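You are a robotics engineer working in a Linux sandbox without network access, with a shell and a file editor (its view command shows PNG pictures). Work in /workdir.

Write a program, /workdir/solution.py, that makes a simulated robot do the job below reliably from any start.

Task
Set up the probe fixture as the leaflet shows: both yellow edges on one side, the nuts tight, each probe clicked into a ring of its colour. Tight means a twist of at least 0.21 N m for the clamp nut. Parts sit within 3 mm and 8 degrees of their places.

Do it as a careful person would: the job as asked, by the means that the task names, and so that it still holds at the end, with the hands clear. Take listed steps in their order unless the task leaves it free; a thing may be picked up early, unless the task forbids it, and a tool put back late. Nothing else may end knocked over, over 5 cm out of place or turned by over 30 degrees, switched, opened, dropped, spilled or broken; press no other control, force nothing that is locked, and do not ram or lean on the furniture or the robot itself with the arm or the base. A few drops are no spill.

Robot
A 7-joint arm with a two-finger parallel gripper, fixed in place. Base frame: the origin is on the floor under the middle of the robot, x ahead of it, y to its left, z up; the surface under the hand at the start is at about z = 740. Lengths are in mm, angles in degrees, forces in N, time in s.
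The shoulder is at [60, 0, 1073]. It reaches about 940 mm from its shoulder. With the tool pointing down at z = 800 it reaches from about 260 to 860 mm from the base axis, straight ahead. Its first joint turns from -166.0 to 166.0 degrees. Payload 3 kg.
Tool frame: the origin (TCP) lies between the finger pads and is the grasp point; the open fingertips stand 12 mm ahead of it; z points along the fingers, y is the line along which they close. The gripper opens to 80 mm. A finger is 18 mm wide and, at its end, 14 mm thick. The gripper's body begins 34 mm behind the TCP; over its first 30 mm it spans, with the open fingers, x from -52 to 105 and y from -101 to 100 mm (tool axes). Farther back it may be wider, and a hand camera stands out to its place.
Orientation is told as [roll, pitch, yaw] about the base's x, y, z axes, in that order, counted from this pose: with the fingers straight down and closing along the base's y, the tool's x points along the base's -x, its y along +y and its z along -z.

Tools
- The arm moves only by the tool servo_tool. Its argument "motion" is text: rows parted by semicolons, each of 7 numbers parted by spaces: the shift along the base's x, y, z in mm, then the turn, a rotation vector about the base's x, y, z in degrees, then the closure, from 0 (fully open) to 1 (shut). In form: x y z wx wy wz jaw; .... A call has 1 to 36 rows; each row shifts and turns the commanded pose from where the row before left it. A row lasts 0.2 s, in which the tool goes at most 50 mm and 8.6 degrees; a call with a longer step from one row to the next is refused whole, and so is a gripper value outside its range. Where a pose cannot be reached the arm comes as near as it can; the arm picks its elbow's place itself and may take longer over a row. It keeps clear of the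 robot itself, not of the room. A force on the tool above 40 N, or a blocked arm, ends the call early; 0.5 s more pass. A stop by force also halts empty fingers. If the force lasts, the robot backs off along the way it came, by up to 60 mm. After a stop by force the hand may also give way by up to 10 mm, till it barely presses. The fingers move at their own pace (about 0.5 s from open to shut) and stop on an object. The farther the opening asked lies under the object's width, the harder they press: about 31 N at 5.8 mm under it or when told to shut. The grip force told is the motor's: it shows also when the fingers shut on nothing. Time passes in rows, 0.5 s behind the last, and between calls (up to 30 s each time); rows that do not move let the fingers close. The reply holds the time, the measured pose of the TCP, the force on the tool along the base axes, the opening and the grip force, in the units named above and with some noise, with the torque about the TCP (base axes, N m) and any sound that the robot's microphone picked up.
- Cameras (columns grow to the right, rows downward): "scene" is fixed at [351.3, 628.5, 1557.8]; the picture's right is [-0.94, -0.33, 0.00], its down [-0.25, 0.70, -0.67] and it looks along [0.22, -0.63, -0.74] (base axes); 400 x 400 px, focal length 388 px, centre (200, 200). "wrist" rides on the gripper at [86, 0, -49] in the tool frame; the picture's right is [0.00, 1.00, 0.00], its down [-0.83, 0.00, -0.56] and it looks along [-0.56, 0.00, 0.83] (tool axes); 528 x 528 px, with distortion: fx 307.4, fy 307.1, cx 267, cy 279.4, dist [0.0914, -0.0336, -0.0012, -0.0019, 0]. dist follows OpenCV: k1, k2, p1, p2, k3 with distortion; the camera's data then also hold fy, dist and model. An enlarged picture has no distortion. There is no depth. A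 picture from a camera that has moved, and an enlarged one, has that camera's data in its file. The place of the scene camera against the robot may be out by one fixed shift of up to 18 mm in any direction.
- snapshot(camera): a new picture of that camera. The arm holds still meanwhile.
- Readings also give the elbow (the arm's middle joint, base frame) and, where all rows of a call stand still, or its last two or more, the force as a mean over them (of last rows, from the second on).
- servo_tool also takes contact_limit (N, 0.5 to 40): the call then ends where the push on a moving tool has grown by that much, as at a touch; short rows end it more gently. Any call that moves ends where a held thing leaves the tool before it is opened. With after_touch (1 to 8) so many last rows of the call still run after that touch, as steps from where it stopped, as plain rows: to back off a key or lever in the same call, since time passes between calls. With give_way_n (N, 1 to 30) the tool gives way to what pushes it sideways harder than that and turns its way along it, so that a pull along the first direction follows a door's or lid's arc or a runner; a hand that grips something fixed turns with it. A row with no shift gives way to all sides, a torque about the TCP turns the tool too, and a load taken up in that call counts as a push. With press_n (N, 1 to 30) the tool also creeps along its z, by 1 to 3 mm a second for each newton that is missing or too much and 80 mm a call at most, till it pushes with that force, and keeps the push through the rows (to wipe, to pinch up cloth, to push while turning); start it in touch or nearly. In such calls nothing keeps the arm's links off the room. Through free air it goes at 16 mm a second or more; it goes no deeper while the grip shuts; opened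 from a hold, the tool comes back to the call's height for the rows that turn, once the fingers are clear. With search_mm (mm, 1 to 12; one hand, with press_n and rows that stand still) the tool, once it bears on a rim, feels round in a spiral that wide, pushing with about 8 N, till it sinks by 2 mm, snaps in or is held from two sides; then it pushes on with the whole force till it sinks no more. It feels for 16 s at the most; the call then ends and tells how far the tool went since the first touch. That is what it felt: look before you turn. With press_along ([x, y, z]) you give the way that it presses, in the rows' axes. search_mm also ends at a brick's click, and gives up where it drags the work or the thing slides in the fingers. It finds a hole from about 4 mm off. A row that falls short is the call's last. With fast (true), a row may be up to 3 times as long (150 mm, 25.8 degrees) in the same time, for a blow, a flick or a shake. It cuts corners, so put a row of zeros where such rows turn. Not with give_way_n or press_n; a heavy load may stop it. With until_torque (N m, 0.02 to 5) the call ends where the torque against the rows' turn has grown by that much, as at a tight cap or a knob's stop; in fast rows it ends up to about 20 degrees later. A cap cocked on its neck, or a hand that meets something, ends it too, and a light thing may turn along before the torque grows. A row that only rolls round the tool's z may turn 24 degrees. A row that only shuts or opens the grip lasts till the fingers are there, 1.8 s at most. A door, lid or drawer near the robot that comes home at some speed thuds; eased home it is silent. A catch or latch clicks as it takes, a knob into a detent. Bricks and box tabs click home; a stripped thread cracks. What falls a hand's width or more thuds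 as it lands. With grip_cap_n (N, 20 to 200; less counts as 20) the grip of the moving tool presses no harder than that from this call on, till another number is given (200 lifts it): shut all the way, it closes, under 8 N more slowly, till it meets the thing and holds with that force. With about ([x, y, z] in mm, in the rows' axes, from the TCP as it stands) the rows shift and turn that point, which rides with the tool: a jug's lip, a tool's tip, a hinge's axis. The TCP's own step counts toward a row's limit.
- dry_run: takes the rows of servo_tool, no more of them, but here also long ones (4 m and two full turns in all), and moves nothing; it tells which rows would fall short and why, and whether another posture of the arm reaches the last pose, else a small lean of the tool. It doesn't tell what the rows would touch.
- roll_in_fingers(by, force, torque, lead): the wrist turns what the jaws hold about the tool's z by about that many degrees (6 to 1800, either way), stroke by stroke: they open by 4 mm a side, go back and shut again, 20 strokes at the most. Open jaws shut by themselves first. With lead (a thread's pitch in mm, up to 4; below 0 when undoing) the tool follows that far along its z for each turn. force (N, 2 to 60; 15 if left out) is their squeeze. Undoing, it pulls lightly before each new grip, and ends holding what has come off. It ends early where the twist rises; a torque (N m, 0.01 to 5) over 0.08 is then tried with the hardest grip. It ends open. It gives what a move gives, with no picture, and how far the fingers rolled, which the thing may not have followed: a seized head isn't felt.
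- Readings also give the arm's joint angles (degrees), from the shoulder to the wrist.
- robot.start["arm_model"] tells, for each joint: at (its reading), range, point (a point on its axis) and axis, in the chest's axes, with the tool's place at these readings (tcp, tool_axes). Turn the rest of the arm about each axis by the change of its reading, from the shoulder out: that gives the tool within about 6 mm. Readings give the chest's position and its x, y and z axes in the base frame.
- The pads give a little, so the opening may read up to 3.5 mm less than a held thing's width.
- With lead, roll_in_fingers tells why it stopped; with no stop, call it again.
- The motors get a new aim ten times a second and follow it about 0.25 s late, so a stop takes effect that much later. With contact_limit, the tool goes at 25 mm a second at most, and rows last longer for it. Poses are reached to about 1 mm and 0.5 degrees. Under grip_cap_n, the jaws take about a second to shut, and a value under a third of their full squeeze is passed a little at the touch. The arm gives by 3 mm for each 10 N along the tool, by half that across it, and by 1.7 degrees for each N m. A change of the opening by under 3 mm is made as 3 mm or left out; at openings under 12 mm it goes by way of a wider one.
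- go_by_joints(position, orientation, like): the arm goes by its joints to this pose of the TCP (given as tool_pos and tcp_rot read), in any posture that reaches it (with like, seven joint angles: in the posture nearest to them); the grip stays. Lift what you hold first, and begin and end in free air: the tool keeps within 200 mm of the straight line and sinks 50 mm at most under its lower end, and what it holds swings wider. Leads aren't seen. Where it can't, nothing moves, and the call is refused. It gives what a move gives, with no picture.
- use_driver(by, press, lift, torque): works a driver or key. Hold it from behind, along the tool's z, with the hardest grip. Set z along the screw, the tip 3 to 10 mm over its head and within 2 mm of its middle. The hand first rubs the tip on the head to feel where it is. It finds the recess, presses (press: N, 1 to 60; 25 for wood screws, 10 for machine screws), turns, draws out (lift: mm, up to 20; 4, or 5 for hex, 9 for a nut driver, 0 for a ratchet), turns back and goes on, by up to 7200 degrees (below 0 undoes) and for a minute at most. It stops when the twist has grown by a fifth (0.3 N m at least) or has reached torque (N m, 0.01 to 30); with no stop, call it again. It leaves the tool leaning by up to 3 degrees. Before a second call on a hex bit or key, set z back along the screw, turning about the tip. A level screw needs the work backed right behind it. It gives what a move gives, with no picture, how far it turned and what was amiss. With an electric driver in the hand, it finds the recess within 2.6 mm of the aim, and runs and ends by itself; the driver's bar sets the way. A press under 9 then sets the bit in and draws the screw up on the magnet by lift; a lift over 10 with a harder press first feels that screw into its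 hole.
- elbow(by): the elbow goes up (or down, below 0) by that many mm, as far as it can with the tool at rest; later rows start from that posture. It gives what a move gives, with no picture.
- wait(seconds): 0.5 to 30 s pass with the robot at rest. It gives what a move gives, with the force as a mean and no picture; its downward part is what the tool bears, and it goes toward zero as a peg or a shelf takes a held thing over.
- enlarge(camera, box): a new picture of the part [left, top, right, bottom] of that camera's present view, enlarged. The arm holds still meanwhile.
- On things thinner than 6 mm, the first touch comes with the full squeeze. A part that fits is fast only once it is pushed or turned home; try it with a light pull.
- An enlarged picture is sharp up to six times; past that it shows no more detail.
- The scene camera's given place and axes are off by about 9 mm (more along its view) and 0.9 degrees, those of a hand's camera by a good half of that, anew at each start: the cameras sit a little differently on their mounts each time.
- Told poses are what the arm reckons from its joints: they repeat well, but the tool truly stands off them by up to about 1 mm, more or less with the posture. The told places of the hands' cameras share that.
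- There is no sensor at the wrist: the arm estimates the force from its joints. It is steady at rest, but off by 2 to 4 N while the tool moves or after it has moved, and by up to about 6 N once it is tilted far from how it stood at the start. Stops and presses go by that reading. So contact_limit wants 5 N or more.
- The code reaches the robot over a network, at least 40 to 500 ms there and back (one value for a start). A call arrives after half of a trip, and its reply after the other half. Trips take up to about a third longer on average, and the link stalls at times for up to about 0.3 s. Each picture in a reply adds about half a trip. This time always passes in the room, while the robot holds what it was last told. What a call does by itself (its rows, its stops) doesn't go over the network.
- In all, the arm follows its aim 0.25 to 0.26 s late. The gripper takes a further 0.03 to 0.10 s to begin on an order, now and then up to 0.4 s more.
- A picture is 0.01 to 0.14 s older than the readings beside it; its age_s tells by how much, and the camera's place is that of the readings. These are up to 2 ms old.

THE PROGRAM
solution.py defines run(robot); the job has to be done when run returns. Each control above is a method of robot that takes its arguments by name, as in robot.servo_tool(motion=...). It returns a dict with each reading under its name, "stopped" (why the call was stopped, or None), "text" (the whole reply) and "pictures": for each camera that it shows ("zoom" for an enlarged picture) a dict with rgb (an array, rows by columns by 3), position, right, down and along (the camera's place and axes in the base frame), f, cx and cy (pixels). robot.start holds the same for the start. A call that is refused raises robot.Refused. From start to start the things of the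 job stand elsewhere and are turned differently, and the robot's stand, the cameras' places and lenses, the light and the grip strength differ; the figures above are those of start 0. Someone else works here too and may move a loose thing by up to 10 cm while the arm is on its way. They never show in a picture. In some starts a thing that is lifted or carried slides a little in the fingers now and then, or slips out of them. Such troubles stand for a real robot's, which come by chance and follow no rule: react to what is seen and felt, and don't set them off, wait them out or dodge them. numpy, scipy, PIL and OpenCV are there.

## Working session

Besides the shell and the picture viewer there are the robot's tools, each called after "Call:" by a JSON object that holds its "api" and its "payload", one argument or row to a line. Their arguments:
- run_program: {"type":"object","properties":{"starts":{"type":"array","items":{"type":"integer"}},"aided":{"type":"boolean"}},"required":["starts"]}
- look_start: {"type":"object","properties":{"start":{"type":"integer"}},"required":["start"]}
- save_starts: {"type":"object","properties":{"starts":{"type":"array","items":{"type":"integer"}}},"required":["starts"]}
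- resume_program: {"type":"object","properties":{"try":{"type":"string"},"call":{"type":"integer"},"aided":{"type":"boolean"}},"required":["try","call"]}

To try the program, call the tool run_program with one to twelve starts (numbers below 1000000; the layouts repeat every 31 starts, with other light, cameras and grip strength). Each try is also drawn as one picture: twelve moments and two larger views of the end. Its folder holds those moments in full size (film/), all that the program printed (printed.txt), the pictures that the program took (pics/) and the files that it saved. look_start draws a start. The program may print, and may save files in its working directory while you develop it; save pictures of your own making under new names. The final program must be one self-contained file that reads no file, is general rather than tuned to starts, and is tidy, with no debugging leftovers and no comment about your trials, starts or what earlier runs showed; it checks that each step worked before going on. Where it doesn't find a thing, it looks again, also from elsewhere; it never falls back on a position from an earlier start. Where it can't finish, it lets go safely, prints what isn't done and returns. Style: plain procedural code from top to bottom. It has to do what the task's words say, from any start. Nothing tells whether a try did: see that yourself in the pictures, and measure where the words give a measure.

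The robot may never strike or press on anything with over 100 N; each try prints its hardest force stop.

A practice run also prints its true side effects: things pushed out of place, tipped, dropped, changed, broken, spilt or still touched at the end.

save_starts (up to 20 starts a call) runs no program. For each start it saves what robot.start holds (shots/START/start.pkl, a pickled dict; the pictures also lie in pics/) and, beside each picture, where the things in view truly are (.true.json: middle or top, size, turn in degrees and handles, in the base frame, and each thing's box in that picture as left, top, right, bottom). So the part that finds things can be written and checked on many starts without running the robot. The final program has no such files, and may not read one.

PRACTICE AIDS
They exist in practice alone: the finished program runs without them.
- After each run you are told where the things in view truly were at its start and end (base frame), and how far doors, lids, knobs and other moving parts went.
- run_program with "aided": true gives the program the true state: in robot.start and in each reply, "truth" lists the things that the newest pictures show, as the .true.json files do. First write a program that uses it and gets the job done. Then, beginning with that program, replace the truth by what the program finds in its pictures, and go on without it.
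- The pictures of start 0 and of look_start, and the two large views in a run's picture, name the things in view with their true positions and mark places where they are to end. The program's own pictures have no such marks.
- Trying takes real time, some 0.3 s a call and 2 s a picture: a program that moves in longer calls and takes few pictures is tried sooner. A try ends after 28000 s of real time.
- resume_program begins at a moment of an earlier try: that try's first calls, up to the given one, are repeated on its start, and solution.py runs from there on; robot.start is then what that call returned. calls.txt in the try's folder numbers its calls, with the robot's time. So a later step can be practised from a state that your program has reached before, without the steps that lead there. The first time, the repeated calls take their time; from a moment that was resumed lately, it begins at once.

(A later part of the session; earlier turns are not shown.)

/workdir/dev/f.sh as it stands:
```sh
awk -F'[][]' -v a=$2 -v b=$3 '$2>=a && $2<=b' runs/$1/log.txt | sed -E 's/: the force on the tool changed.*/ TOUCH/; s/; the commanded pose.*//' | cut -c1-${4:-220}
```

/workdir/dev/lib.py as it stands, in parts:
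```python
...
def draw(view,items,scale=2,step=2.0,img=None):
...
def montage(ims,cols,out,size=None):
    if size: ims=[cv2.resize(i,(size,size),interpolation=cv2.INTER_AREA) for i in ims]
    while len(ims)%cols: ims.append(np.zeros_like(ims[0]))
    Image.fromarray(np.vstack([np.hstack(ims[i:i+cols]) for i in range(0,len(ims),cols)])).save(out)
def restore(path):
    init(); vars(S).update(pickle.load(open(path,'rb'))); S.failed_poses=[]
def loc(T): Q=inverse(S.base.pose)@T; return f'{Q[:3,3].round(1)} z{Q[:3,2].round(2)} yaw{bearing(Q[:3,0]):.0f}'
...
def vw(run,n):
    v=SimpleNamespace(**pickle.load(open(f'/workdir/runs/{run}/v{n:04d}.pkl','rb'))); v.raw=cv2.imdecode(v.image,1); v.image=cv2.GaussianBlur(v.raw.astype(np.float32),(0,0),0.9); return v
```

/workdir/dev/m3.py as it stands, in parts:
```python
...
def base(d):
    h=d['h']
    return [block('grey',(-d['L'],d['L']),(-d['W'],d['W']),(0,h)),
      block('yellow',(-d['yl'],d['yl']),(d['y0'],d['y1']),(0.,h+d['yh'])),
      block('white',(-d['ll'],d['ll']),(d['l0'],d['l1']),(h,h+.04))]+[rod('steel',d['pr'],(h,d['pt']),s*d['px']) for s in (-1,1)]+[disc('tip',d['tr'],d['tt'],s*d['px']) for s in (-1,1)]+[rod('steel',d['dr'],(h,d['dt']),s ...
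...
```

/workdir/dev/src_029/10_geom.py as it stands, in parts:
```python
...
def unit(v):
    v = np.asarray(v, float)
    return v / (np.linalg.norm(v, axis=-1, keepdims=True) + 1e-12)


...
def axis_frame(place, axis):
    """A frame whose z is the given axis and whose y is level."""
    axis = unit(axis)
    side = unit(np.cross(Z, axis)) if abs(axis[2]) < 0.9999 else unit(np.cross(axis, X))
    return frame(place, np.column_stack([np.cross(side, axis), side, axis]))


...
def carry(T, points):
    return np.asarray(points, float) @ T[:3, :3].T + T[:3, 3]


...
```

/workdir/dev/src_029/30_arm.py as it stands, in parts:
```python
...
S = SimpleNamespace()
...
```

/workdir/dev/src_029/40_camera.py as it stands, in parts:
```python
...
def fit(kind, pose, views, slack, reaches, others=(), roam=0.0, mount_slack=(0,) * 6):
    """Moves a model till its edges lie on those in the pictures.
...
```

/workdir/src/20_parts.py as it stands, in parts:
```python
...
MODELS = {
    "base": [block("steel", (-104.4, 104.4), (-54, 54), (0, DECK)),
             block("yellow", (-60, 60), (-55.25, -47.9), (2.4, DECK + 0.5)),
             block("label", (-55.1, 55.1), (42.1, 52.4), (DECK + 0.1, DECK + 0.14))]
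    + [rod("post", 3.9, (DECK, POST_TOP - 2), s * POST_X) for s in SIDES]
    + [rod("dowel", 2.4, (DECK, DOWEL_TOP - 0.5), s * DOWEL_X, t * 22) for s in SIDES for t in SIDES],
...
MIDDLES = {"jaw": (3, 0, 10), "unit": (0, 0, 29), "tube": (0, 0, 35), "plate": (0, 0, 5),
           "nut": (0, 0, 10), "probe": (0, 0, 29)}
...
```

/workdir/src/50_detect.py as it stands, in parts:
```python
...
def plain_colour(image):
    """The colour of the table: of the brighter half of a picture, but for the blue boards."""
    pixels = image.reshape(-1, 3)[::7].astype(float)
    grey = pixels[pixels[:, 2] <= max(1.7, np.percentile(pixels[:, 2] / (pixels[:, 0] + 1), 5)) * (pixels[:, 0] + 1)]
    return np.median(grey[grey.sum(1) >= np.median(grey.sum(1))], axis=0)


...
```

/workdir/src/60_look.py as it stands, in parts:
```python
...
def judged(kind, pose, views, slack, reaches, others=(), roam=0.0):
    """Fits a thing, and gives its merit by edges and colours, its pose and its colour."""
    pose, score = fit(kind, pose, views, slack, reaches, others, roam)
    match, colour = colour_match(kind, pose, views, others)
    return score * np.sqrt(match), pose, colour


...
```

```bash
cd /workdir; cat src/70_job.py; cat dev/log.py; cat dev/lib.py
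```

```text
# ---------------------------------------------------------------- picking and placing

# How far above its seat a thing first meets what guides it there.
ENTRY = {"jaw": DOWEL_TOP - DECK, "unit": 20, "tube": POST_TOP - DECK, "plate": POST_TOP - PLATE_FOOT,
         "nut": POST_TOP - PLATE_TOP}
THREAD, PITCH, TWIST = 7.0, 1.25, 0.35
SOCKET_DEPTH, CLICK_FORCE = 10.0, 24.0
TRIES = 8


def close_view(points):
    return take(np.vstack([points + 8, points - 8]))


def settle(goal):
    for _ in range(3):
        miss = goal[:3, 3] - hand()[:3, 3]
        if np.hypot(*miss[:2]) < 0.4 and is_at(goal, 1.5, 0.5):
            break
        move(shifted(goal, -0.1 * unit(miss)), step=3, swing=1)


def lower(goal, limit=8, step=5.0):
    """Goes to a pose below, stopping at a touch; tells how far above it the hand has stopped."""
    move(goal, step=step, contact_limit=limit)
    return hand()[2, 3] - goal[2, 3]


def rise(by):
    move(shifted(hand(), Z * by), step=15)


def holds():
    return S.held is not None and -4.5 < S.reading["gripper_width"] - S.held_width < 2.5


def pick(thing, plan):
    S.opening = min(plan.width + 2 * PLAY + np.clip(plan.spare - 1, 2 * TIGHT, 8), FULL_OPENING)
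    back = standoff(plan.hand, S.opening)
    travel(shifted(plan.hand, back))
    view = close_view(carry(plan.source, skin(thing.kind)))
    pose, score = fit(thing.kind, plan.source, [view], [3, 3, 0.2, 0.3, 0.3, 4], [2.5, 1.5, 1, 0.7],
                      models_but(thing), roam=6)
    S.failed_poses.append(plan.hand)
    if score < 0.45:
        raise Trouble(f"the {thing.kind} is no longer where it was")
    goal = pose @ inverse(plan.source) @ plan.hand
    if thing.kind in ROUND and abs(pose[2, 2]) > 0.9:
        goal = shifted(plan.hand, carry(pose, MIDDLES[thing.kind]) - carry(plan.source, MIDDLES[thing.kind]))
    goal[2, 3] += np.clip(CLEARANCE - headroom(carry(goal, corners(finger_solids(S.opening)))), 0, 1.5)
    thing.pose = pose
    settle(shifted(goal, back))
    if lower(goal) > 2.0:
        move(shifted(goal, back), step=15)
        survey(*search_plan(middle_of(thing))[0])
        raise Trouble(f"the fingers met something beside the {thing.kind}")
    miss = carry(inverse(hand()), goal[:3, 3]) * [1, 0, 1]
    S.held, S.held_width, S.grip = thing, plan.width, shifted(inverse(plan.hand) @ plan.source, miss)
    set_fingers(0)
    if holds():
        rise(30)
    if not holds():
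        raise Trouble(f"the fingers did not keep the {thing.kind}")
    S.failed_poses.pop()


def measure_grip(view):
    """Measures how the thing sits between the fingers; tells if that has worked."""
    kind, at = S.held.kind, hand_in(view)
    ways = np.kron(np.eye(2), at[:3, :3]) @ np.diag([2, 0.15, 2, 0.6, 4, 0.3])
    best = (None, 0.0)
    for slide, swing, roam in [(0, 0, 0), (3.5, 0, 0), *product((0, 7, 14), (0, 8, -8, 18, -18, 30, -30), [8])]:
        guess = shifted(at, -Z * slide) @ frame(axes=turn(Y * swing)) @ S.grip
        guess = shifted(guess, at[:3, 1] * at[2, 1] * slide)
        best = max(best, fit(kind, guess, [view], ways, [2, 1.2, 0.8, 0.5], roam=roam), key=lambda item: item[1])
        if best[1] > (0.7 if roam else 0.85):
            break
    if best[1] > 0.5:
        S.grip = inverse(at) @ best[0]
    return best[1] > 0.5 and holds()


def let_go():
    thing, S.held = S.held, None
    if thing:
        thing.pose = hand() @ S.grip
        width = max(S.reading["gripper_width"], S.held_width)
        spare = gap(finger_solids(width, PLAY), hand(), surroundings(thing), 9)
        set_fingers(width + 2 * PLAY + np.clip(spare - 1, 0, 6))
    move(shifted(hand(), standoff(hand(), S.opening)), step=15)


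def put_down(goal):
    travel(shifted(goal, Z * 20) @ inverse(S.grip))
    measure_grip(close_view(carry(hand() @ S.grip, skin(S.held.kind))))
    at = goal @ inverse(S.grip)
    at[2, 3] += max(CLEARANCE - headroom(carry(at, corners(finger_solids(S.held_width)))), 0)
    lower(at, step=3)
    let_go()


def find_again(thing):
    """Seeks a thing that has got away, and makes it the next of its kind to be dealt with."""
    forget(thing)
    locate(thing.kind, thing.colour, middle_of(thing), stock(thing.kind, thing.colour, SURE)).merit = URGENT


def carry_over(thing, plan):
    pick(thing, plan)
    put_down(plan.goal)
    if not examine(thing):
        find_again(thing)
        raise Trouble(f"the {thing.kind} does not lie as it was put down")


def make_room(thing):
    """Clears away a neighbour that keeps the hand from a thing; tells if there was one."""
    for other in blockers(thing):
        if not examine(other):
            return True
        plan = best_move(other, other.pose, ways_aside(other))
        if np.isfinite(plan.cost):
            carry_over(other, plan)
            return True
    return False


def fetch(thing, goals):
    """Gets a thing into the hand in a grasp that suits one of the goals, and gives that goal."""
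    good_enough = 3.2
    for _ in range(6):
        if sum(np.linalg.norm(failed[:3, 3] - middle_of(thing)) < 40 for failed in S.failed_poses) > 3:
            S.failed_poses = []
            break
        plan = best_move(thing, thing.pose, goals, to_mount=True)
        detour = by_way_of_table(thing, goals) if plan.cost > good_enough else plan
        if detour.cost < plan.cost:
            carry_over(thing, detour)
            good_enough = 6
        elif np.isfinite(plan.cost):
            pick(thing, plan)
            return plan.goal
        elif stock(thing.kind, thing.colour, SURE, [thing] + S.shunned) or not make_room(thing):
            break
    S.shunned.append(thing)
    raise Trouble(f"the hand cannot get at the {thing.kind}")


def fixture_top():
    return next((thing for thing in S.things if thing.kind == "plate" and not thing.loose), S.base)


def follow_fixture(roam):
    """Looks where the fixture stands now, as the work may push it a little, and notes that for all its parts."""
    top = fixture_top()
    view = take(carry(top.pose, 1.1 * corners(MODELS[top.kind][:1])))
    seen, score = fit(top.kind, top.pose, [view], [3, 3, 0.3, 0, 0, 1.5], [2.5, 2, 1.5, 1], models_but(top), roam)
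    if score > 0.55:
        change = shifted(seen, Z * (top.pose[2, 3] - seen[2, 3])) @ inverse(top.pose)
        for thing in S.things:
            if thing is S.base or thing.kind in MIDDLES and not thing.loose:
                thing.pose = change @ thing.pose


def line_up(goal, entry):
    """Looks at the held thing just over what guides it to its goal; gives the hand's pose for the goal."""
    def unseen(pose):
        eye = carry(pose @ inverse(S.grip), MOUNT[:3, 3])
        return covered(models_but(thing), eye, carry(pose, skin(thing.kind)) - 3 * Z).mean() + pose[2, 3] / 400

    thing, top = S.held, fixture_top()
    travel(min((shifted(goal, Z * (entry + above)) for above in (14, 30, 45)), key=unseen) @ inverse(S.grip))
    view = close_view(np.vstack([carry(hand() @ S.grip, skin(thing.kind)), around(goal[:3, 3] + Z * entry, 25)]))
    if not measure_grip(view):
        raise Trouble(f"the {thing.kind} has slipped")
    thing.pose = hand() @ S.grip
    seen, score = fit(top.kind, top.pose, [view], [0.6, 0.6, 0.5, 0, 0, 0.2], [2, 1.5, 1, 0.7], models_but(top))
    return (seen @ inverse(top.pose) @ goal if score > 0.45 else goal) @ inverse(S.grip)


def sink(at, entry):
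    """Lowers the held thing towards a pose for as long as it yields; tells if it has got there."""
    over = shifted(at, Z * (entry + 3))
    move(raised(hand(), over[2, 3]), over, step=5, swing=2)
    settle(over)
    left, before = entry + 3, np.inf
    while 1.5 < left < before - 1:
        entered = left < entry - 4
        before, stage = left, -2 if entered else entry - 6
        left = stage + lower(shifted(at, Z * stage), step=3.5 if entered else 1.5)
        if entered and left > max(before - 1, 2):
            stay(2, press_n=8, search_mm=2, press_along=[0, 0, -1])
            left = hand()[2, 3] - at[2, 3]
    return left < max(2, entry / 8) and holds()


def insert(goal, entry):
    """Lowers the held thing to its goal, trying beside it where it bears on a rim; gives the hand's pose there."""
    for reach in (0, 1.5, 2.7):
        at = line_up(goal, entry)
        for aside in [0 * X] + [turn(Z * yaw) @ X * reach for yaw in range(0, 360, 60) if reach]:
            if holds() and sink(shifted(at, aside), entry):
                return frame((*hand()[:2, 3], at[2, 3]), at[:3, :3])
        move(raised(hand(), at[2, 3] + entry + 14), step=8)
    S.failed_poses.append(at)
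    raise Trouble(f"the {S.held.kind} does not go in")


def as_it_lies(thing, seat):
    return min(either_way(thing.kind, seat), key=lambda pose: np.linalg.norm(turn_between(thing.pose, pose)))


def lies_at(thing, seat, above=2.3):
    """Whether a thing is known to be in its seat, or no higher over it than told."""
    seat = as_it_lies(thing, seat)
    off = middle_of(thing) - carry(seat, MIDDLES[thing.kind])
    askew = max(angle(thing.pose[:3, k], seat[:3, k]) for k in ([2] if thing.kind in ROUND else [0, 2]))
    return np.hypot(*off[:2]) < 4 and -5 < off[2] < above and askew < 6


def confirm(thing, place):
    """Looks whether a thing sits at its place on the base; if not, it is the next to be dealt with again."""
    size = np.linalg.norm(skin(thing.kind) - MIDDLES[thing.kind], axis=1).max()
    view = look(middle_of(thing), size + 15, 170 + size, 32, subject=thing)
    follow_fixture(5)
    seat = as_it_lies(thing, S.base.pose @ place)
    thing.pose, score = max((fit(thing.kind, shifted(seat, Z * up), [view], [0.6, 0.6, 3, 2, 2, 1], [3, 2, 1.2, 0.8],
                                 models_but(thing)) for up in (0, 4, 8, 12)), key=lambda item: item[1])
    if score < 0.5 or not lies_at(thing, seat):
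        thing.merit = URGENT
        raise Trouble(f"the {thing.kind} does not sit in its place")
    thing.pose, thing.loose, thing.merit = seat, False, 1.0
    S.things = [other for other in S.things if not (other.loose and all_mounted(other.kind))]


def mount(kind, place):
    thing, seat = locate(kind, None), S.base.pose @ place
    if not lies_at(thing, seat):
        insert(fetch(thing, [(0, pose) for pose in either_way(kind, seat)]), ENTRY[kind])
        let_go()
    confirm(thing, place)


def hover(place, yaws, opening):
    """Brings the fingers plumb over a place, at the easiest of some yaws; gives their pose at the place."""
    scene = surroundings(*[thing for thing in S.things if thing.loose])
    poses = [frame(place, attitude(bearing(S.base.pose[:3, 0]) + yaw)) for yaw in yaws]
    at = min(poses, key=lambda pose: hand_cost(shifted(pose, Z * 3), opening, scene)[0])
    S.opening = opening
    travel(shifted(at, Z * 30))
    settle(shifted(at, Z * 30))
    return at


def run_down(nut, seat):
    """Turns a nut down its post till the twist rises; tells if it has."""
    place = np.array([*nut.pose[:2, 3], seat[2, 3] + 18.5])
    if lower(hover(place, range(0, 360, 30), 42)) > 3:
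        return False
    for _ in range(7):
        settle(frame(place, attitude(yaw_and_lean(hand(), 0)[0])))
        reply = keep(S.robot.roll_in_fingers(by=900, force=15, torque=TWIST, lead=PITCH))
        S.opening = reply["gripper_width"]
        if reply["stopped"]:
            return "twist" in reply["stopped"]
    return False


def screw_on(place):
    nut, seat = locate("nut", None), S.base.pose @ place
    if not lies_at(nut, seat, THREAD + 3):
        goal = fetch(nut, [(0, pose) for pose in either_way("nut", seat)])
        insert(shifted(goal, Z * THREAD), ENTRY["nut"] - THREAD)
        let_go()
    nut.merit = URGENT
    tight = run_down(nut, seat)
    rise(40)
    if not tight:
        raise Trouble("the nut does not get tight")
    nut.pose = seat
    confirm(nut, place)


def snaps(at, force=CLICK_FORCE):
    """Pushes firmly down to a pose; tells if something was heard to snap home."""
    return "snap" in move(shifted(at, -Z * 9), step=2, contact_limit=force)["text"]


def press_home(seat):
    at = hover(carry(seat, (0, 0, PROBE_LENGTH + 12)), (90, -90), 0)
    if lower(shifted(at, Z * SOCKET_DEPTH)) < 4 and not snaps(at):
        snaps(at, CLICK_FORCE + 6)
    rise(35)


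def plug(colour, place):
    probe, seat, home = locate("probe", colour), S.base.pose @ place, False
    if not lies_at(probe, seat, SOCKET_DEPTH + 4):
        goal = fetch(probe, [(up / 8, shifted(pose, Z * up))
                             for pose in either_way("probe", seat) for up in (0, 4, 7, SOCKET_DEPTH)])
        up = goal[2, 3] - seat[2, 3]
        at = insert(shifted(goal, Z * (SOCKET_DEPTH - up)), PIN_LENGTH - SOCKET_DEPTH)
        at = shifted(at, Z * (up - SOCKET_DEPTH))
        home = up < 1 and snaps(at)
        lower(at, step=3)
        let_go()
    if not home:
        press_home(seat)
    probe.pose = seat
    confirm(probe, place)


def set_down():
    """Puts down on the table whatever is still between the fingers, and opens them."""
    if not S.held:
        return
    rise(30)
    if S.opening == 0 and S.reading["gripper_width"] > 1:
        put_down(way_to_unload())
    else:
        let_go()


def recover():
    """Frees the hand, finds what it held, and looks whether the fixture has been pushed."""
    thing = S.held
    if thing:
        set_down()
        find_again(thing)
    if S.things:
        look(carry(fixture_top().pose, Z * 10), 110, 290, 16)
        follow_fixture(20)


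def attempt(step, *arguments):
    """Takes a step, and takes it anew after a mishap."""
    S.shunned, S.failed_poses = [], []
    for tries in range(TRIES):
        try:
            if tries:
                recover()
            return step(*arguments)
        except (Trouble, S.robot.Refused) as mishap:
            reason = str(mishap)
    raise Trouble(reason)


def begin(robot):
    start = robot.start
    S.robot, S.reading, S.reading_offset, S.opening = robot, start, np.zeros(6), FULL_OPENING
    S.lens, S.mount_error, S.told_ahead = start["pictures"]["wrist"], np.eye(4), 0.0
    S.shoulder = np.add(start["arm_model"]["point"][1], start["chest position"])
    S.table, S.signatures, S.things, S.held, S.duds, S.lights = 740.0, {}, [], None, [], []


def get_bearings():
    S.things, S.mount_error = [], np.eye(4)
    S.base, overview = find_base()
    find_leaflet([overview] + calibrate(S.base, overview))
    take_stock()


def build(todo):
    """Takes the leaflet's steps in their order, striking each from the list."""
    attempt(get_bearings)
    for side in SIDES:
        attempt(mount, "jaw", flat_frame(side * DOWEL_X, 0, DECK, 90 + 90 * side))
    todo.pop(0)
    attempt(mount, "unit", frame(Z * DECK))
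    todo.pop(0)
    for side in SIDES:
        attempt(mount, "tube", frame((side * POST_X, 0, DECK)))
    todo.pop(0)
    attempt(mount, "plate", frame(Z * PLATE_FOOT))
    todo.pop(0)
    for side in SIDES:
        attempt(screw_on, frame((side * POST_X, 0, PLATE_TOP)))
    todo.pop(0)
    for colour, x, y in RINGS:
        attempt(plug, colour, frame((x, y, PLATE_TOP - PIN_LENGTH)))
        todo.pop(0)


def withdraw():
    """Sets down whatever is still held, and takes the hand well clear."""
    try:
        set_down()
    except (Trouble, S.robot.Refused):
        if holds():
            lower(shifted(hand(), Z * (S.table - hand()[2, 3])))
        let_go()
    move(raised(hand(), S.table + 260))


def run(robot):
    todo = ["jaws", "unit", "tubes", "plate", "nuts"] + [f"{colour} probe" for colour, _, _ in RINGS]
    begin(robot)
    try:
        build(todo)
    except Trouble as trouble:
        print(f"Not done: {', '.join(todo)}; {trouble}.")
    withdraw()
import pickle,time,sys,traceback
from PIL import Image
np.set_printoptions(suppress=True,precision=2,linewidth=200)
LOG=open('log.txt','w') if __name__!='offline' else sys.stdout
DV=SimpleNamespace(n=0,views=[],truth={},t0=time.time())
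def L(*a):
    print(f'[{DV.n}]',*a,file=LOG); LOG.flush()
def loc(T):
    b=getattr(S,'base',None)
    Q=inverse(b.pose)@T if b else T
    return f'{Q[:3,3].round(1)} z{Q[:3,2].round(3)} yaw{bearing(Q[:3,0]):.1f}'
class Spy:
    def __init__(s,r): s.r=r; s.start=r.start; s.Refused=r.Refused
    def __getattr__(s,name):
        f=getattr(s.r,name)
        def call(**k):
            r=f(**k); DV.n+=1
            o={a:b for a,b in k.items() if a!='motion'}
            if name=='go_by_joints': L('   joints',k['like'],r['joint angles'],r['stopped'])
            elif name=='enlarge': DV.raw=r['pictures']['zoom']['rgb']
            elif name=='dry_run':
                if 'short' in r['text']: L('   dry',r['text'][:300])
            elif o or r.get('stopped') or 'sound' in r['text'] or 'hear' in r['text']:
                std=('t:','tool_pos','tcp_rot','contact_force','ft_torque','gripper_width','finger_force','joint angles','elbow','chest','joints allow')
                extra=' | '.join(l for l in r['text'].split('\n') if l and not l.startswith(std))
                L('  ',name,o,'z',r['tool_pos'][2],'F',r['contact_force'],'w',r['gripper_width'],extra[:400])
            return r
        return call
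def wrap(name,after):
    f=globals()[name]
    def g(*a,**k):
        try: r=f(*a,**k)
        except (Trouble,S.robot.Refused) as e:
            if not getattr(e,'told',0): L('TROUBLE in',name,e,'hand',loc(hand()),S.reading['joint angles']); e.told=1
            raise
        after(r,*a,**k); return r
    globals()[name]=g
def _take(v,*a,**k):
    v.raw=DV.raw; v.n=DV.n; DV.views=DV.views[-2:]+[v]
    pickle.dump({**vars(v),'image':cv2.imencode('.png',v.raw)[1],'raw':None},open(f'v{v.n:04d}.pkl','wb'))
wrap('take',_take)
def overlay(v,items,name):
    im=cv2.resize(v.raw,None,fx=1.5,fy=1.5,interpolation=cv2.INTER_CUBIC); eye=camera(v)[:3,3]
    for kind,pose in items:
        p,_=visible_edges(MODELS[kind],carry(inverse(pose),eye),.6 if kind in MIDDLES else 2)
        for q in np.round((project(v,carry(pose,p))+.5)*1.5-.5).astype(int):
            if 0<=q[0]<792 and 0<=q[1]<792: im[q[1],q[0]]=(0,255,0)
    Image.fromarray(im).save(f'o{v.n:03d}_{name}.jpg',quality=90)
def allthings(): return [(t.kind,t.pose) for t in S.things if t.kind!='leaflet']
def _fit(r,kind,pose,views,*a,**k):
    who=sys._getframe(2).f_code.co_name
    if who in('judged','guess_mounts','fit_base_and_camera','calibrate','find_base','find_board','<listcomp>') or who=='measure_grip' and r[1]<.3: return
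    if who=='examine': L(' board',(r[0][:3,3]-pose[:3,3]).round(1),round(r[1],2)); return
    if who=='line_up': L(' guide',kind,(r[0][:3,3]-pose[:3,3]).round(2),round(r[1],2)); overlay(views[0],[(kind,r[0]),(S.held.kind,S.held.pose)],'insert'); return
    if who=='<genexpr>': who='confirm'
    m=MIDDLES.get(kind,(0,0,0)); d=carry(r[0],m)-carry(pose,m); w=turn_between(pose,r[0])
    if who=='measure_grip': R=hand()[:3,:3]; d=d@R; w=w@R
    L(' fit',who,kind,round(r[1],2),'d',d.round(2),'w',w.round(1)); overlay(views[0],[(kind,r[0])],who)
wrap('fit',_fit)
wrap('calibrate',lambda r,b,o:L('calibrate',b.pose[:3,3].round(1),round(bearing(b.pose[:3,0]),2),S.mount_error[:3,3].round(1)))
wrap('find_leaflet',lambda r,v:L('leaflet',loc(S.things[-1].pose)))
def _survey(r,*a,**k):
    L('survey',carry(inverse(S.base.pose),a[0]).round(),*a[1:],' '.join(f'{t.colour or t.kind}:{100*t.merit:.0f}' for t in S.things if t.loose)); overlay(DV.views[-1],allthings(),'survey')
wrap('survey',_survey)
def _ex(r,t):
    L('examine',t.kind,t.colour,r,round(t.merit,2),loc(t.pose))
    for v in DV.views[-2:]: overlay(v,allthings()+[(t.kind,t.pose)],'examine')
wrap('examine',_ex)
_pick=pick
def pick(thing,plan):
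    L('pick',thing.kind,'cost',round(plan.cost,2),'w',plan.width,'spare',round(plan.spare,1),'hand',loc(plan.hand),'-> ',loc(plan.goal@inverse(plan.source)@plan.hand))
    return _pick(thing,plan)
wrap('pick',lambda r,*a:L(' picked w',S.reading['gripper_width'],'F',S.reading['contact_force'],S.reading['finger_force']))
wrap('settle',lambda r,g:L(' settle',(hand()[:3,3]-g[:3,3]).round(2),turn_between(g,hand()).round(2)))
wrap('sink',lambda r,a,e:L(' sink',r,'left',round(hand()[2,3]-a[2,3],1),'off',(hand()[:2,3]-a[:2,3]).round(2)))
wrap('insert',lambda r,g,*a:L(' inserted, left',round((hand()@S.grip)[2,3]-g[2,3],2)))
wrap('confirm',lambda r,t,s:L(' confirmed',t.kind,loc(t.pose),'cpu',round(time.process_time()),'real',round(time.time()-DV.t0),'t',S.reading['t']))
for n in ('travel','fetch','mount','locate','line_up','put_down','look','screw_on','plug','set_down','get_bearings','recover','hover'): wrap(n,lambda *a,**k:None)
def dump(name='state.pkl'):
    pickle.dump({k:v for k,v in vars(S).items() if k not in('robot','signatures')},open(name,'wb'))
_attempt=attempt
def attempt(step,*a):
    r=_attempt(step,*a); dump(f's{DV.n:04d}.pkl'); L('== done',a[0] if a and isinstance(a[0],str) else 'nut' if a else 'bearings'); return r
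def resume(robot,path):
    import os
    vars(S).update(pickle.load(open(path,'rb'))); S.robot=Spy(robot); S.signatures={}; S.reading=robot.start; S.opening=globals().get('OPENING',S.opening)
    DV.n=int(os.path.basename(path)[1:5])

_run=run
def run(robot):
    try: _run(Spy(robot)); L('END')
    except Exception: L(traceback.format_exc()); print(traceback.format_exc()[-600:])
    dump('end.pkl'); import resource; L('memory',resource.getrusage(resource.RUSAGE_SELF).ru_maxrss//1000)
import pickle,json,time,glob,sys,os
from scipy.optimize import least_squares
src=''.join(open(m).read() for m in sorted(glob.glob('/workdir/src/*.py')))
exec(src)
from PIL import Image
np.set_printoptions(suppress=True,precision=2,linewidth=160)
def init():
    S.shoulder=np.array([60,0,1073.]); S.table=740.; S.signatures={}; S.mount_error=np.eye(4); S.reading_offset=np.zeros(6); S.shunned=[]; S.lights=[]; S.told_ahead=0.
init()
def load(path):
    d=pickle.load(open(path,'rb'))
    V=[]
    for v in d['views']:
        v=SimpleNamespace(**v); v.raw=v.image; v.image=cv2.GaussianBlur(v.raw.astype(np.float32),(0,0),0.9); V.append(v)
    d['views']=V
    return d
def draw(view,items,scale=2,step=2.0,img=None):
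    im=cv2.resize(view.raw,None,fx=scale,fy=scale,interpolation=cv2.INTER_CUBIC) if img is None else img
    eye=camera(view)[:3,3]
    for it in items:
        kind,pose=it[:2]; col=it[2] if len(it)>2 else (255,0,255)
        p,_=visible_edges(MODELS[kind],carry(inverse(pose),eye),step)
        for q in (project(view,carry(pose,p))+0.5)*scale-0.5:
            if 0<=q[0]<im.shape[1] and 0<=q[1]<im.shape[0]: im[int(round(q[1])):int(round(q[1]))+1,int(round(q[0])):int(round(q[0]))+1]=col
    return im
def montage(ims,cols,out,size=None):
    if size: ims=[cv2.resize(i,(size,size),interpolation=cv2.INTER_AREA) for i in ims]
    while len(ims)%cols: ims.append(np.zeros_like(ims[0]))
    Image.fromarray(np.vstack([np.hstack(ims[i:i+cols]) for i in range(0,len(ims),cols)])).save(out)
def restore(path):
    init(); vars(S).update(pickle.load(open(path,'rb'))); S.failed_poses=[]
def loc(T): Q=inverse(S.base.pose)@T; return f'{Q[:3,3].round(1)} z{Q[:3,2].round(2)} yaw{bearing(Q[:3,0]):.0f}'
def show(p): return (round(p.cost,2),p.hand is not None and (p.width,round(p.spare,1),loc(p.hand),loc(p.goal@inverse(p.source)@p.hand)))
def why(pose,width,scene):
    so=finger_solids(width,PLAY)
    return np.array([*posture(pose)[:2],gap(so,pose,scene,9),headroom(carry(pose,corners(so))),gap(HAND_BODY,pose,scene,14),headroom(carry(pose,corners(HAND_BODY[:-1])))]).round(1)

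def vw(run,n):
    v=SimpleNamespace(**pickle.load(open(f'/workdir/runs/{run}/v{n:04d}.pkl','rb'))); v.raw=cv2.imdecode(v.image,1); v.image=cv2.GaussianBlur(v.raw.astype(np.float32),(0,0),0.9); return v
```

```bash
cd /workdir; cat dev/t47.py; cat dev/t48.py; cat dev/exset.py; cat dev/t43.py; bash dev/f.sh 031_start1 630 700 220
```

```text
exec(open('/workdir/dev/lib.py').read())
D=pickle.load(open('/tmp/exset.pkl','rb')); from collections import defaultdict
res=defaultdict(list); part=int(sys.argv[1])
for r in D[part::2]:
    if r.run=='031_start1' and r.n>2900 or r.kind=='probe' and r.n%3: continue
    restore(f'runs/{r.run}/s{r.state:04d}.pkl'); V=[vw(r.run,k) for k in r.views]; others=[(MODELS[t.kind],t.pose) for t in S.things if not t.loose]
    S.table_colour=r.near; out=[]; pose=shifted(S.base.pose@r.local,[1.5,-1,1])
    for CRISP in (1e3,3,2.2):
        p,s=fit(r.kind,pose,V,[4,4,4,8,8,8],[2.5,2,1.5,1,.7],others,roam=8); out.append((s,np.linalg.norm(carry(p,MIDDLES[r.kind])-carry(S.base.pose@r.local,MIDDLES[r.kind]))))
    r.out=np.array(out); r.col=colour_match(r.kind,p,V,others)[0]; res[0].append(r)
pickle.dump(res[0],open(f'/tmp/t47_{part}.pkl','wb'))
exec(open('/workdir/dev/lib.py').read())
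D=sum([pickle.load(open(f'/tmp/t47_{k}.pkl','rb')) for k in (0,1)],[])
for kind in MIDDLES:
    R=[r for r in D if r.kind==kind and r.ok and (r.depth<-2.5).mean()<.05]; o=np.array([r.out for r in R])
    print(kind,len(R),*[np.percentile(o[:,k,0],[0,10,50]) for k in range(3)],'d',*[np.percentile(o[:,k,1],[50,90,100]) for k in range(3)],'col',np.percentile([r.col for r in R],[0,10,50]))
for r in D:
    if r.kind=='tube' and (not r.ok or abs(r.local[2,2])<.5): print(r.run,r.n,r.ok,r.local[:3,3].round(),r.out[:,0],r.out[:,1],round(r.col,2),round((r.depth<-2.5).mean(),2))
exec(open('/workdir/dev/lib.py').read())
import re
def records(pattern):
    for d in sorted(glob.glob(pattern)):
        run=os.path.basename(d); ns=sorted(int(f[-8:-4]) for f in glob.glob(f'{d}/v[0-9]*.pkl')); ss=sorted(int(f[-8:-4]) for f in glob.glob(f'{d}/s[0-9]*.pkl'))
        lights=[]
        for l in open(d+'/log.txt'):
            m=re.match(r'\[(\d+)\] survey \[(.*?)\]',l)
            if m: lights.append((int(m[1]),np.array(m[2].split(),float)))
            m=re.match(r'\[(\d+)\] examine (\w+) (\w+) (True|False) ([\d.]+) \[(.*?)\] z\[(.*?)\] yaw(.*)',l)
            if m:
                n=int(m[1]); p=np.array(m[6].split(),float); z=unit(np.array(m[7].split(),float)); h=turn(Z*float(m[8]))@X
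                if abs(z[2])>.2: x=unit(h-Z*(h@z)/z[2]); T=frame(p,np.column_stack([x,np.cross(z,x),z]))
                else: T=axis_frame(p,z)
                yield SimpleNamespace(run=run,n=n,kind=m[2],colour=m[3],ok=m[4]=='True',merit=float(m[5]),local=T,views=[k for k in ns if k<=n][-2:],state=max([s for s in ss if s<=n] or ss[:1]),lights=list(lights))
def face_tones(kind,pose,views,others):
    solids = MODELS[kind]; spots = np.random.default_rng(0).uniform(-0.6, 0.6, (40, 3))
    spots = np.vstack([solid.middle + spots * solid.half for solid in solids]); out=[]
    for k,view in enumerate(views):
        places, names = surface(solids, carry(inverse(pose), camera(view)[:3, 3]), spots)
        pixels = project(view, carry(pose, places)); seen = in_picture(view, pixels) & unobstructed(view, carry(pose, places), list(others))
        out.append((sample(view.image, pixels[None])[0][seen],names[seen]))
    return out
if __name__=='__main__':
    data=[]; cache={}
    for r in [*records('runs/02[67]_start*'),*records('runs/031_start*')]:
        if not r.ok and r.merit<.55: continue
        restore(f'runs/{r.run}/s{r.state:04d}.pkl'); V=[vw(r.run,k) for k in r.views]
        if r.run=='027_start10': continue
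        pose=S.base.pose@r.local; others=[(MODELS[t.kind],t.pose) for t in S.things if not t.loose]
        pose,r.score=fit(r.kind,pose,V,[4,4,4,8,8,8],[2.5,2,1.5,1,.7],others,roam=8); r.local=inverse(S.base.pose)@pose
        place=carry(pose,MIDDLES[r.kind]); r.faces=face_tones(r.kind,pose,V,others)
        n=min(r.lights,key=lambda l:np.linalg.norm(carry(S.base.pose,l[1])-place))[0]
        if (r.run,n) not in cache: cache[r.run,n]=plain_colour(vw(r.run,n).image)
        r.near=cache[r.run,n]; r.ring=[]
        for v in V:
            px=np.stack(np.meshgrid(*[np.arange(8,528,16)]*2),-1).reshape(-1,2)
            rays=carry(camera(v),np.column_stack([(px-v.centre)/v.f,np.ones(len(px))])); g=on_level(camera(v)[:3,3],rays,S.table)
            r.ring.append((v.image[px[:,1],px[:,0]],floor_under(g)-S.table,np.linalg.norm((g-place)[:,:2],axis=1)))
        sk=carry(pose,skin(r.kind)); r.depth=np.min([distance_to(s,carry(inverse(T),sk)) for so,T in others for s in bodies(so)]+[sk[:,2]-S.table],0)
        r.lights=None; data.append(r)
    pickle.dump(data,open('/tmp/exset.pkl','wb')); print(len(data))
exec(open('/workdir/dev/lib.py').read())
run='031_start24'; restore(f'runs/{run}/s0595.pkl')
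t=[t for t in S.things if t.kind=='probe' and t.loose and t.colour=='grey'][0]; print(loc(t.pose))
sc=surroundings(t)
for c,at,src,w in grasps('probe',t.pose):
    if w==45: print(round(c,2),loc(at),why(at,w,sc))
[633]  fit follow_fixture base 0.81 d [-0.31 -0.1  -0.01] w [ 0.   0.  -0.1]
[633]  fit confirm unit 0.88 d [1.12 0.23 0.85] w [ 0.   0.3 -0. ]
[633]  fit confirm unit 0.89 d [ 1.1   0.32 -2.9 ] w [-0.   0.3  0. ]
[633]  fit confirm unit 0.78 d [ 0.65  0.6  -2.9 ] w [-2.4 -0.1  0.1]
[633]  fit confirm unit 0.49 d [ 0.3   0.1  -1.79] w [ 1.9 -0.3  0.3]
[633]  confirmed unit [ 0.  0. 14.] z[0. 0. 1.] yaw0.0 cpu 627 real 1696 t 1297.1
[633] == done unit
[639] examine tube None False 0.88 [-257.8  223.7    8.3] z[ 1.   -0.01  0.01] yaw179.0
[642] survey [-223.  223.    0.] 160 tube nut:82 nut:76 plate:65 tube:65 tube:66 tube:62 grey:78 brown:67 grey:73 tube:67 tube:80 tube:72 blue:82 red:80 black:72 black:45
[648] examine tube None False 0.8 [255.8 -90.   18.8] z[ 1.   -0.   -0.02] yaw84.9
[651] survey [291. -90.   0.] 160 tube nut:82 nut:76 plate:65 tube:65 tube:66 tube:62 grey:78 brown:67 grey:73 tube:67 tube:72 blue:82 red:80 black:72 black:45
[657] examine tube None False 0.72 [290.7 -89.6  15.4] z[ 1.   -0.01  0.01] yaw92.6
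[660] survey [326. -90.   0.] 160 tube nut:82 nut:76 plate:65 tube:65 tube:66 tube:62 grey:78 brown:67 grey:73 tube:67 blue:82 red:80 black:72 black:45 brown:79
[666] examine tube None False 0.67 [-33.9  36.1  22.5] z[-0.01 -1.    0.01] yaw90.3
[669] survey [-34.   1.   0.] 160 tube nut:82 nut:76 plate:65 tube:65 tube:66 tube:62 grey:78 brown:67 grey:73 blue:82 red:80 black:72 black:45 brown:79
[675] examine tube None False 0.66 [-419.7   72.6    8.7] z[-0.   -0.01  1.  ] yaw90.7
[678] survey [-420.   72.    0.] 160 tube nut:82 nut:76 plate:65 tube:65 tube:62 grey:78 brown:67 grey:73 blue:82 red:80 black:72 black:45 brown:79
[684] examine tube None False 0.65 [-509.6 -137.9   11.6] z[ 0.57  0.81 -0.12] yaw53.7
[687] survey [-490. -109.    0.] 160 tube nut:82 nut:76 plate:65 tube:62 grey:78 brown:67 grey:73 blue:82 red:80 black:72 black:45 brown:79 tube:82
[693] examine tube None False 0.82 [-506.5 -139.6    8.1] z[ 0.61  0.79 -0.01] yaw54.7
[696] survey [-485. -112.    0.] 160 tube nut:82 nut:76 plate:65 tube:62 grey:78 brown:67 grey:73 blue:82 red:80 black:72 black:45 brown:79 tube:38
```

```bash
cd /workdir; cat > dev/t50.py <<'E'
exec(open('/workdir/dev/lib.py').read())
run='031_start1'; restore(f'runs/{run}/s0633.pkl')
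others=[(MODELS[t.kind],t.pose) for t in S.things if not t.loose]
true=np.array([514,411,749.])
ims=[]
for ns in ((681,684),(690,693),(1126,1129)):
    V=[vw(run,n) for n in ns]
    S.table_colour=plain_colour(vw(run,687).image)
    ax=S.base.pose[:3,:3]@unit([.61,.79,0])
    mid=carry(S.base.pose,(-506.5+.61*35,-139.6+.79*35,9))
    print(mid,true)
    side=np.cross(Z,ax)
    best=[]
    for s in np.arange(-8,8.1,2):
        p=axis_frame(mid+side*s-35*ax,ax)
        m,q,_=judged('tube',p,V,[4,4,.5,1,1,8],[2.5,2,1.5,1,.7],others)
        print(ns,s,round(m,2),fit('tube',q,V,[0]*6,[.7],others)[1].__round__(2),loc(q),(carry(q,MIDDLES['tube'])-mid)@np.column_stack([ax,side,Z]))
        best.append((m,q))
    q=max(best,key=lambda b:b[0])[1]
    ims+=[draw(v,[('tube',q)],1,1.5) for v in V]
montage(ims,3,'m.png')
E
python dev/t50.py
```

```text
[513.42 410.74 748.32] [514. 411. 749.]
(681, 684) -8.0 0.1 0.14 [-499.5 -146.4    9. ] z[0.62 0.79 0.  ] yaw55 [-1.01 -9.89  0.04]
(681, 684) -6.0 0.16 0.21 [-505.1 -141.7    9.1] z[ 0.65  0.76 -0.  ] yaw-134 [-0.81 -4.03  0.05]
(681, 684) -4.0 0.73 0.82 [-506.3 -140.6    8.3] z[0.61 0.79 0.  ] yaw56 [-0.56 -0.76 -0.48]
(681, 684) -2.0 0.73 0.82 [-506.3 -140.6    8.3] z[0.61 0.79 0.  ] yaw53 [-0.56 -0.75 -0.49]
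(681, 684) 0.0 0.73 0.82 [-506.3 -140.6    8.3] z[0.61 0.79 0.  ] yaw52 [-0.56 -0.75 -0.49]
(681, 684) 2.0 0.73 0.82 [-506.3 -140.6    8.3] z[0.61 0.79 0.  ] yaw53 [-0.56 -0.75 -0.49]
(681, 684) 4.0 0.29 0.33 [-510.2 -137.3    9.1] z[0.65 0.76 0.  ] yaw14 [-0.39  2.81  0.13]
(681, 684) 6.0 0.2 0.24 [-512.2 -135.2    9. ] z[ 0.65  0.76 -0.  ] yaw-134 [ 0.05  5.64 -0.12]
(681, 684) 8.0 0.21 0.26 [-512.1 -135.5    9. ] z[ 0.62  0.79 -0.  ] yaw-129 [-0.07  6.73 -0.04]
[513.42 410.74 748.32] [514. 411. 749.]
(690, 693) -8.0 0.16 0.25 [-500.2 -145.9    9.2] z[ 0.63  0.78 -0.  ] yaw-131 [-1.06 -9.52 -0.  ]
(690, 693) -6.0 0.16 0.27 [-503.7 -143.     9.2] z[ 0.62  0.79 -0.01] yaw-128 [-0.92 -4.51 -0.03]
(690, 693) -4.0 0.46 0.7 [-506.5 -140.9    8.7] z[ 0.61  0.79 -0.  ] yaw-154 [-0.97 -0.75 -0.26]
(690, 693) -2.0 0.46 0.7 [-506.5 -140.9    8.7] z[ 0.61  0.79 -0.  ] yaw-131 [-0.97 -0.74 -0.26]
(690, 693) 0.0 0.46 0.7 [-506.5 -140.9    8.7] z[ 0.61  0.79 -0.  ] yaw-128 [-0.97 -0.74 -0.26]
(690, 693) 2.0 0.33 0.47 [-509.  -139.     9.1] z[ 0.61  0.79 -0.  ] yaw-129 [-0.95  2.34 -0.09]
(690, 693) 4.0 0.23 0.34 [-508.7 -139.2    9. ] z[ 0.58  0.81 -0.  ] yaw-117 [-1.03  3.22 -0.06]
(690, 693) 6.0 0.26 0.36 [-512.6 -136.3    8.7] z[0.62 0.79 0.  ] yaw50 [-1.08  6.45 -0.29]
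(690, 693) 8.0 0.19 0.28 [-512.6 -136.3    9.1] z[ 0.59  0.81 -0.  ] yaw-123 [-1.06  7.94  0.07]
[513.42 410.74 748.32] [514. 411. 749.]
(1126, 1129) -8.0 0.14 0.21 [-499.6 -146.1    9.1] z[ 0.62  0.78 -0.  ] yaw-131 [-0.86 -9.96 -0.01]
(1126, 1129) -6.0 0.17 0.26 [-503.  -143.4    9.2] z[ 0.61  0.79 -0.01] yaw-128 [-0.78 -5.14  0.  ]
(1126, 1129) -4.0 0.55 0.78 [-506.2 -140.8    8.6] z[0.61 0.79 0.  ] yaw51 [-0.76 -1.   -0.39]
(1126, 1129) -2.0 0.55 0.78 [-506.2 -140.8    8.6] z[0.61 0.79 0.  ] yaw53 [-0.76 -1.   -0.39]
(1126, 1129) 0.0 0.55 0.78 [-506.2 -140.8    8.6] z[0.61 0.79 0.  ] yaw53 [-0.76 -1.   -0.39]
(1126, 1129) 2.0 0.32 0.43 [-508.7 -139.1    9.2] z[ 0.61  0.79 -0.01] yaw-128 [-0.89  1.98 -0.03]
(1126, 1129) 4.0 0.28 0.37 [-510.3 -138.     9.4] z[ 0.61  0.79 -0.  ] yaw-126 [-0.96  4.11  0.27]
(1126, 1129) 6.0 0.23 0.31 [-511.1 -137.4    9.1] z[ 0.61  0.8  -0.  ] yaw-127 [-1.02  5.22 -0.1 ]
(1126, 1129) 8.0 0.21 0.29 [-512.8 -136.     9.3] z[ 0.6  0.8 -0. ] yaw-126 [-0.95  7.55  0.09]
```

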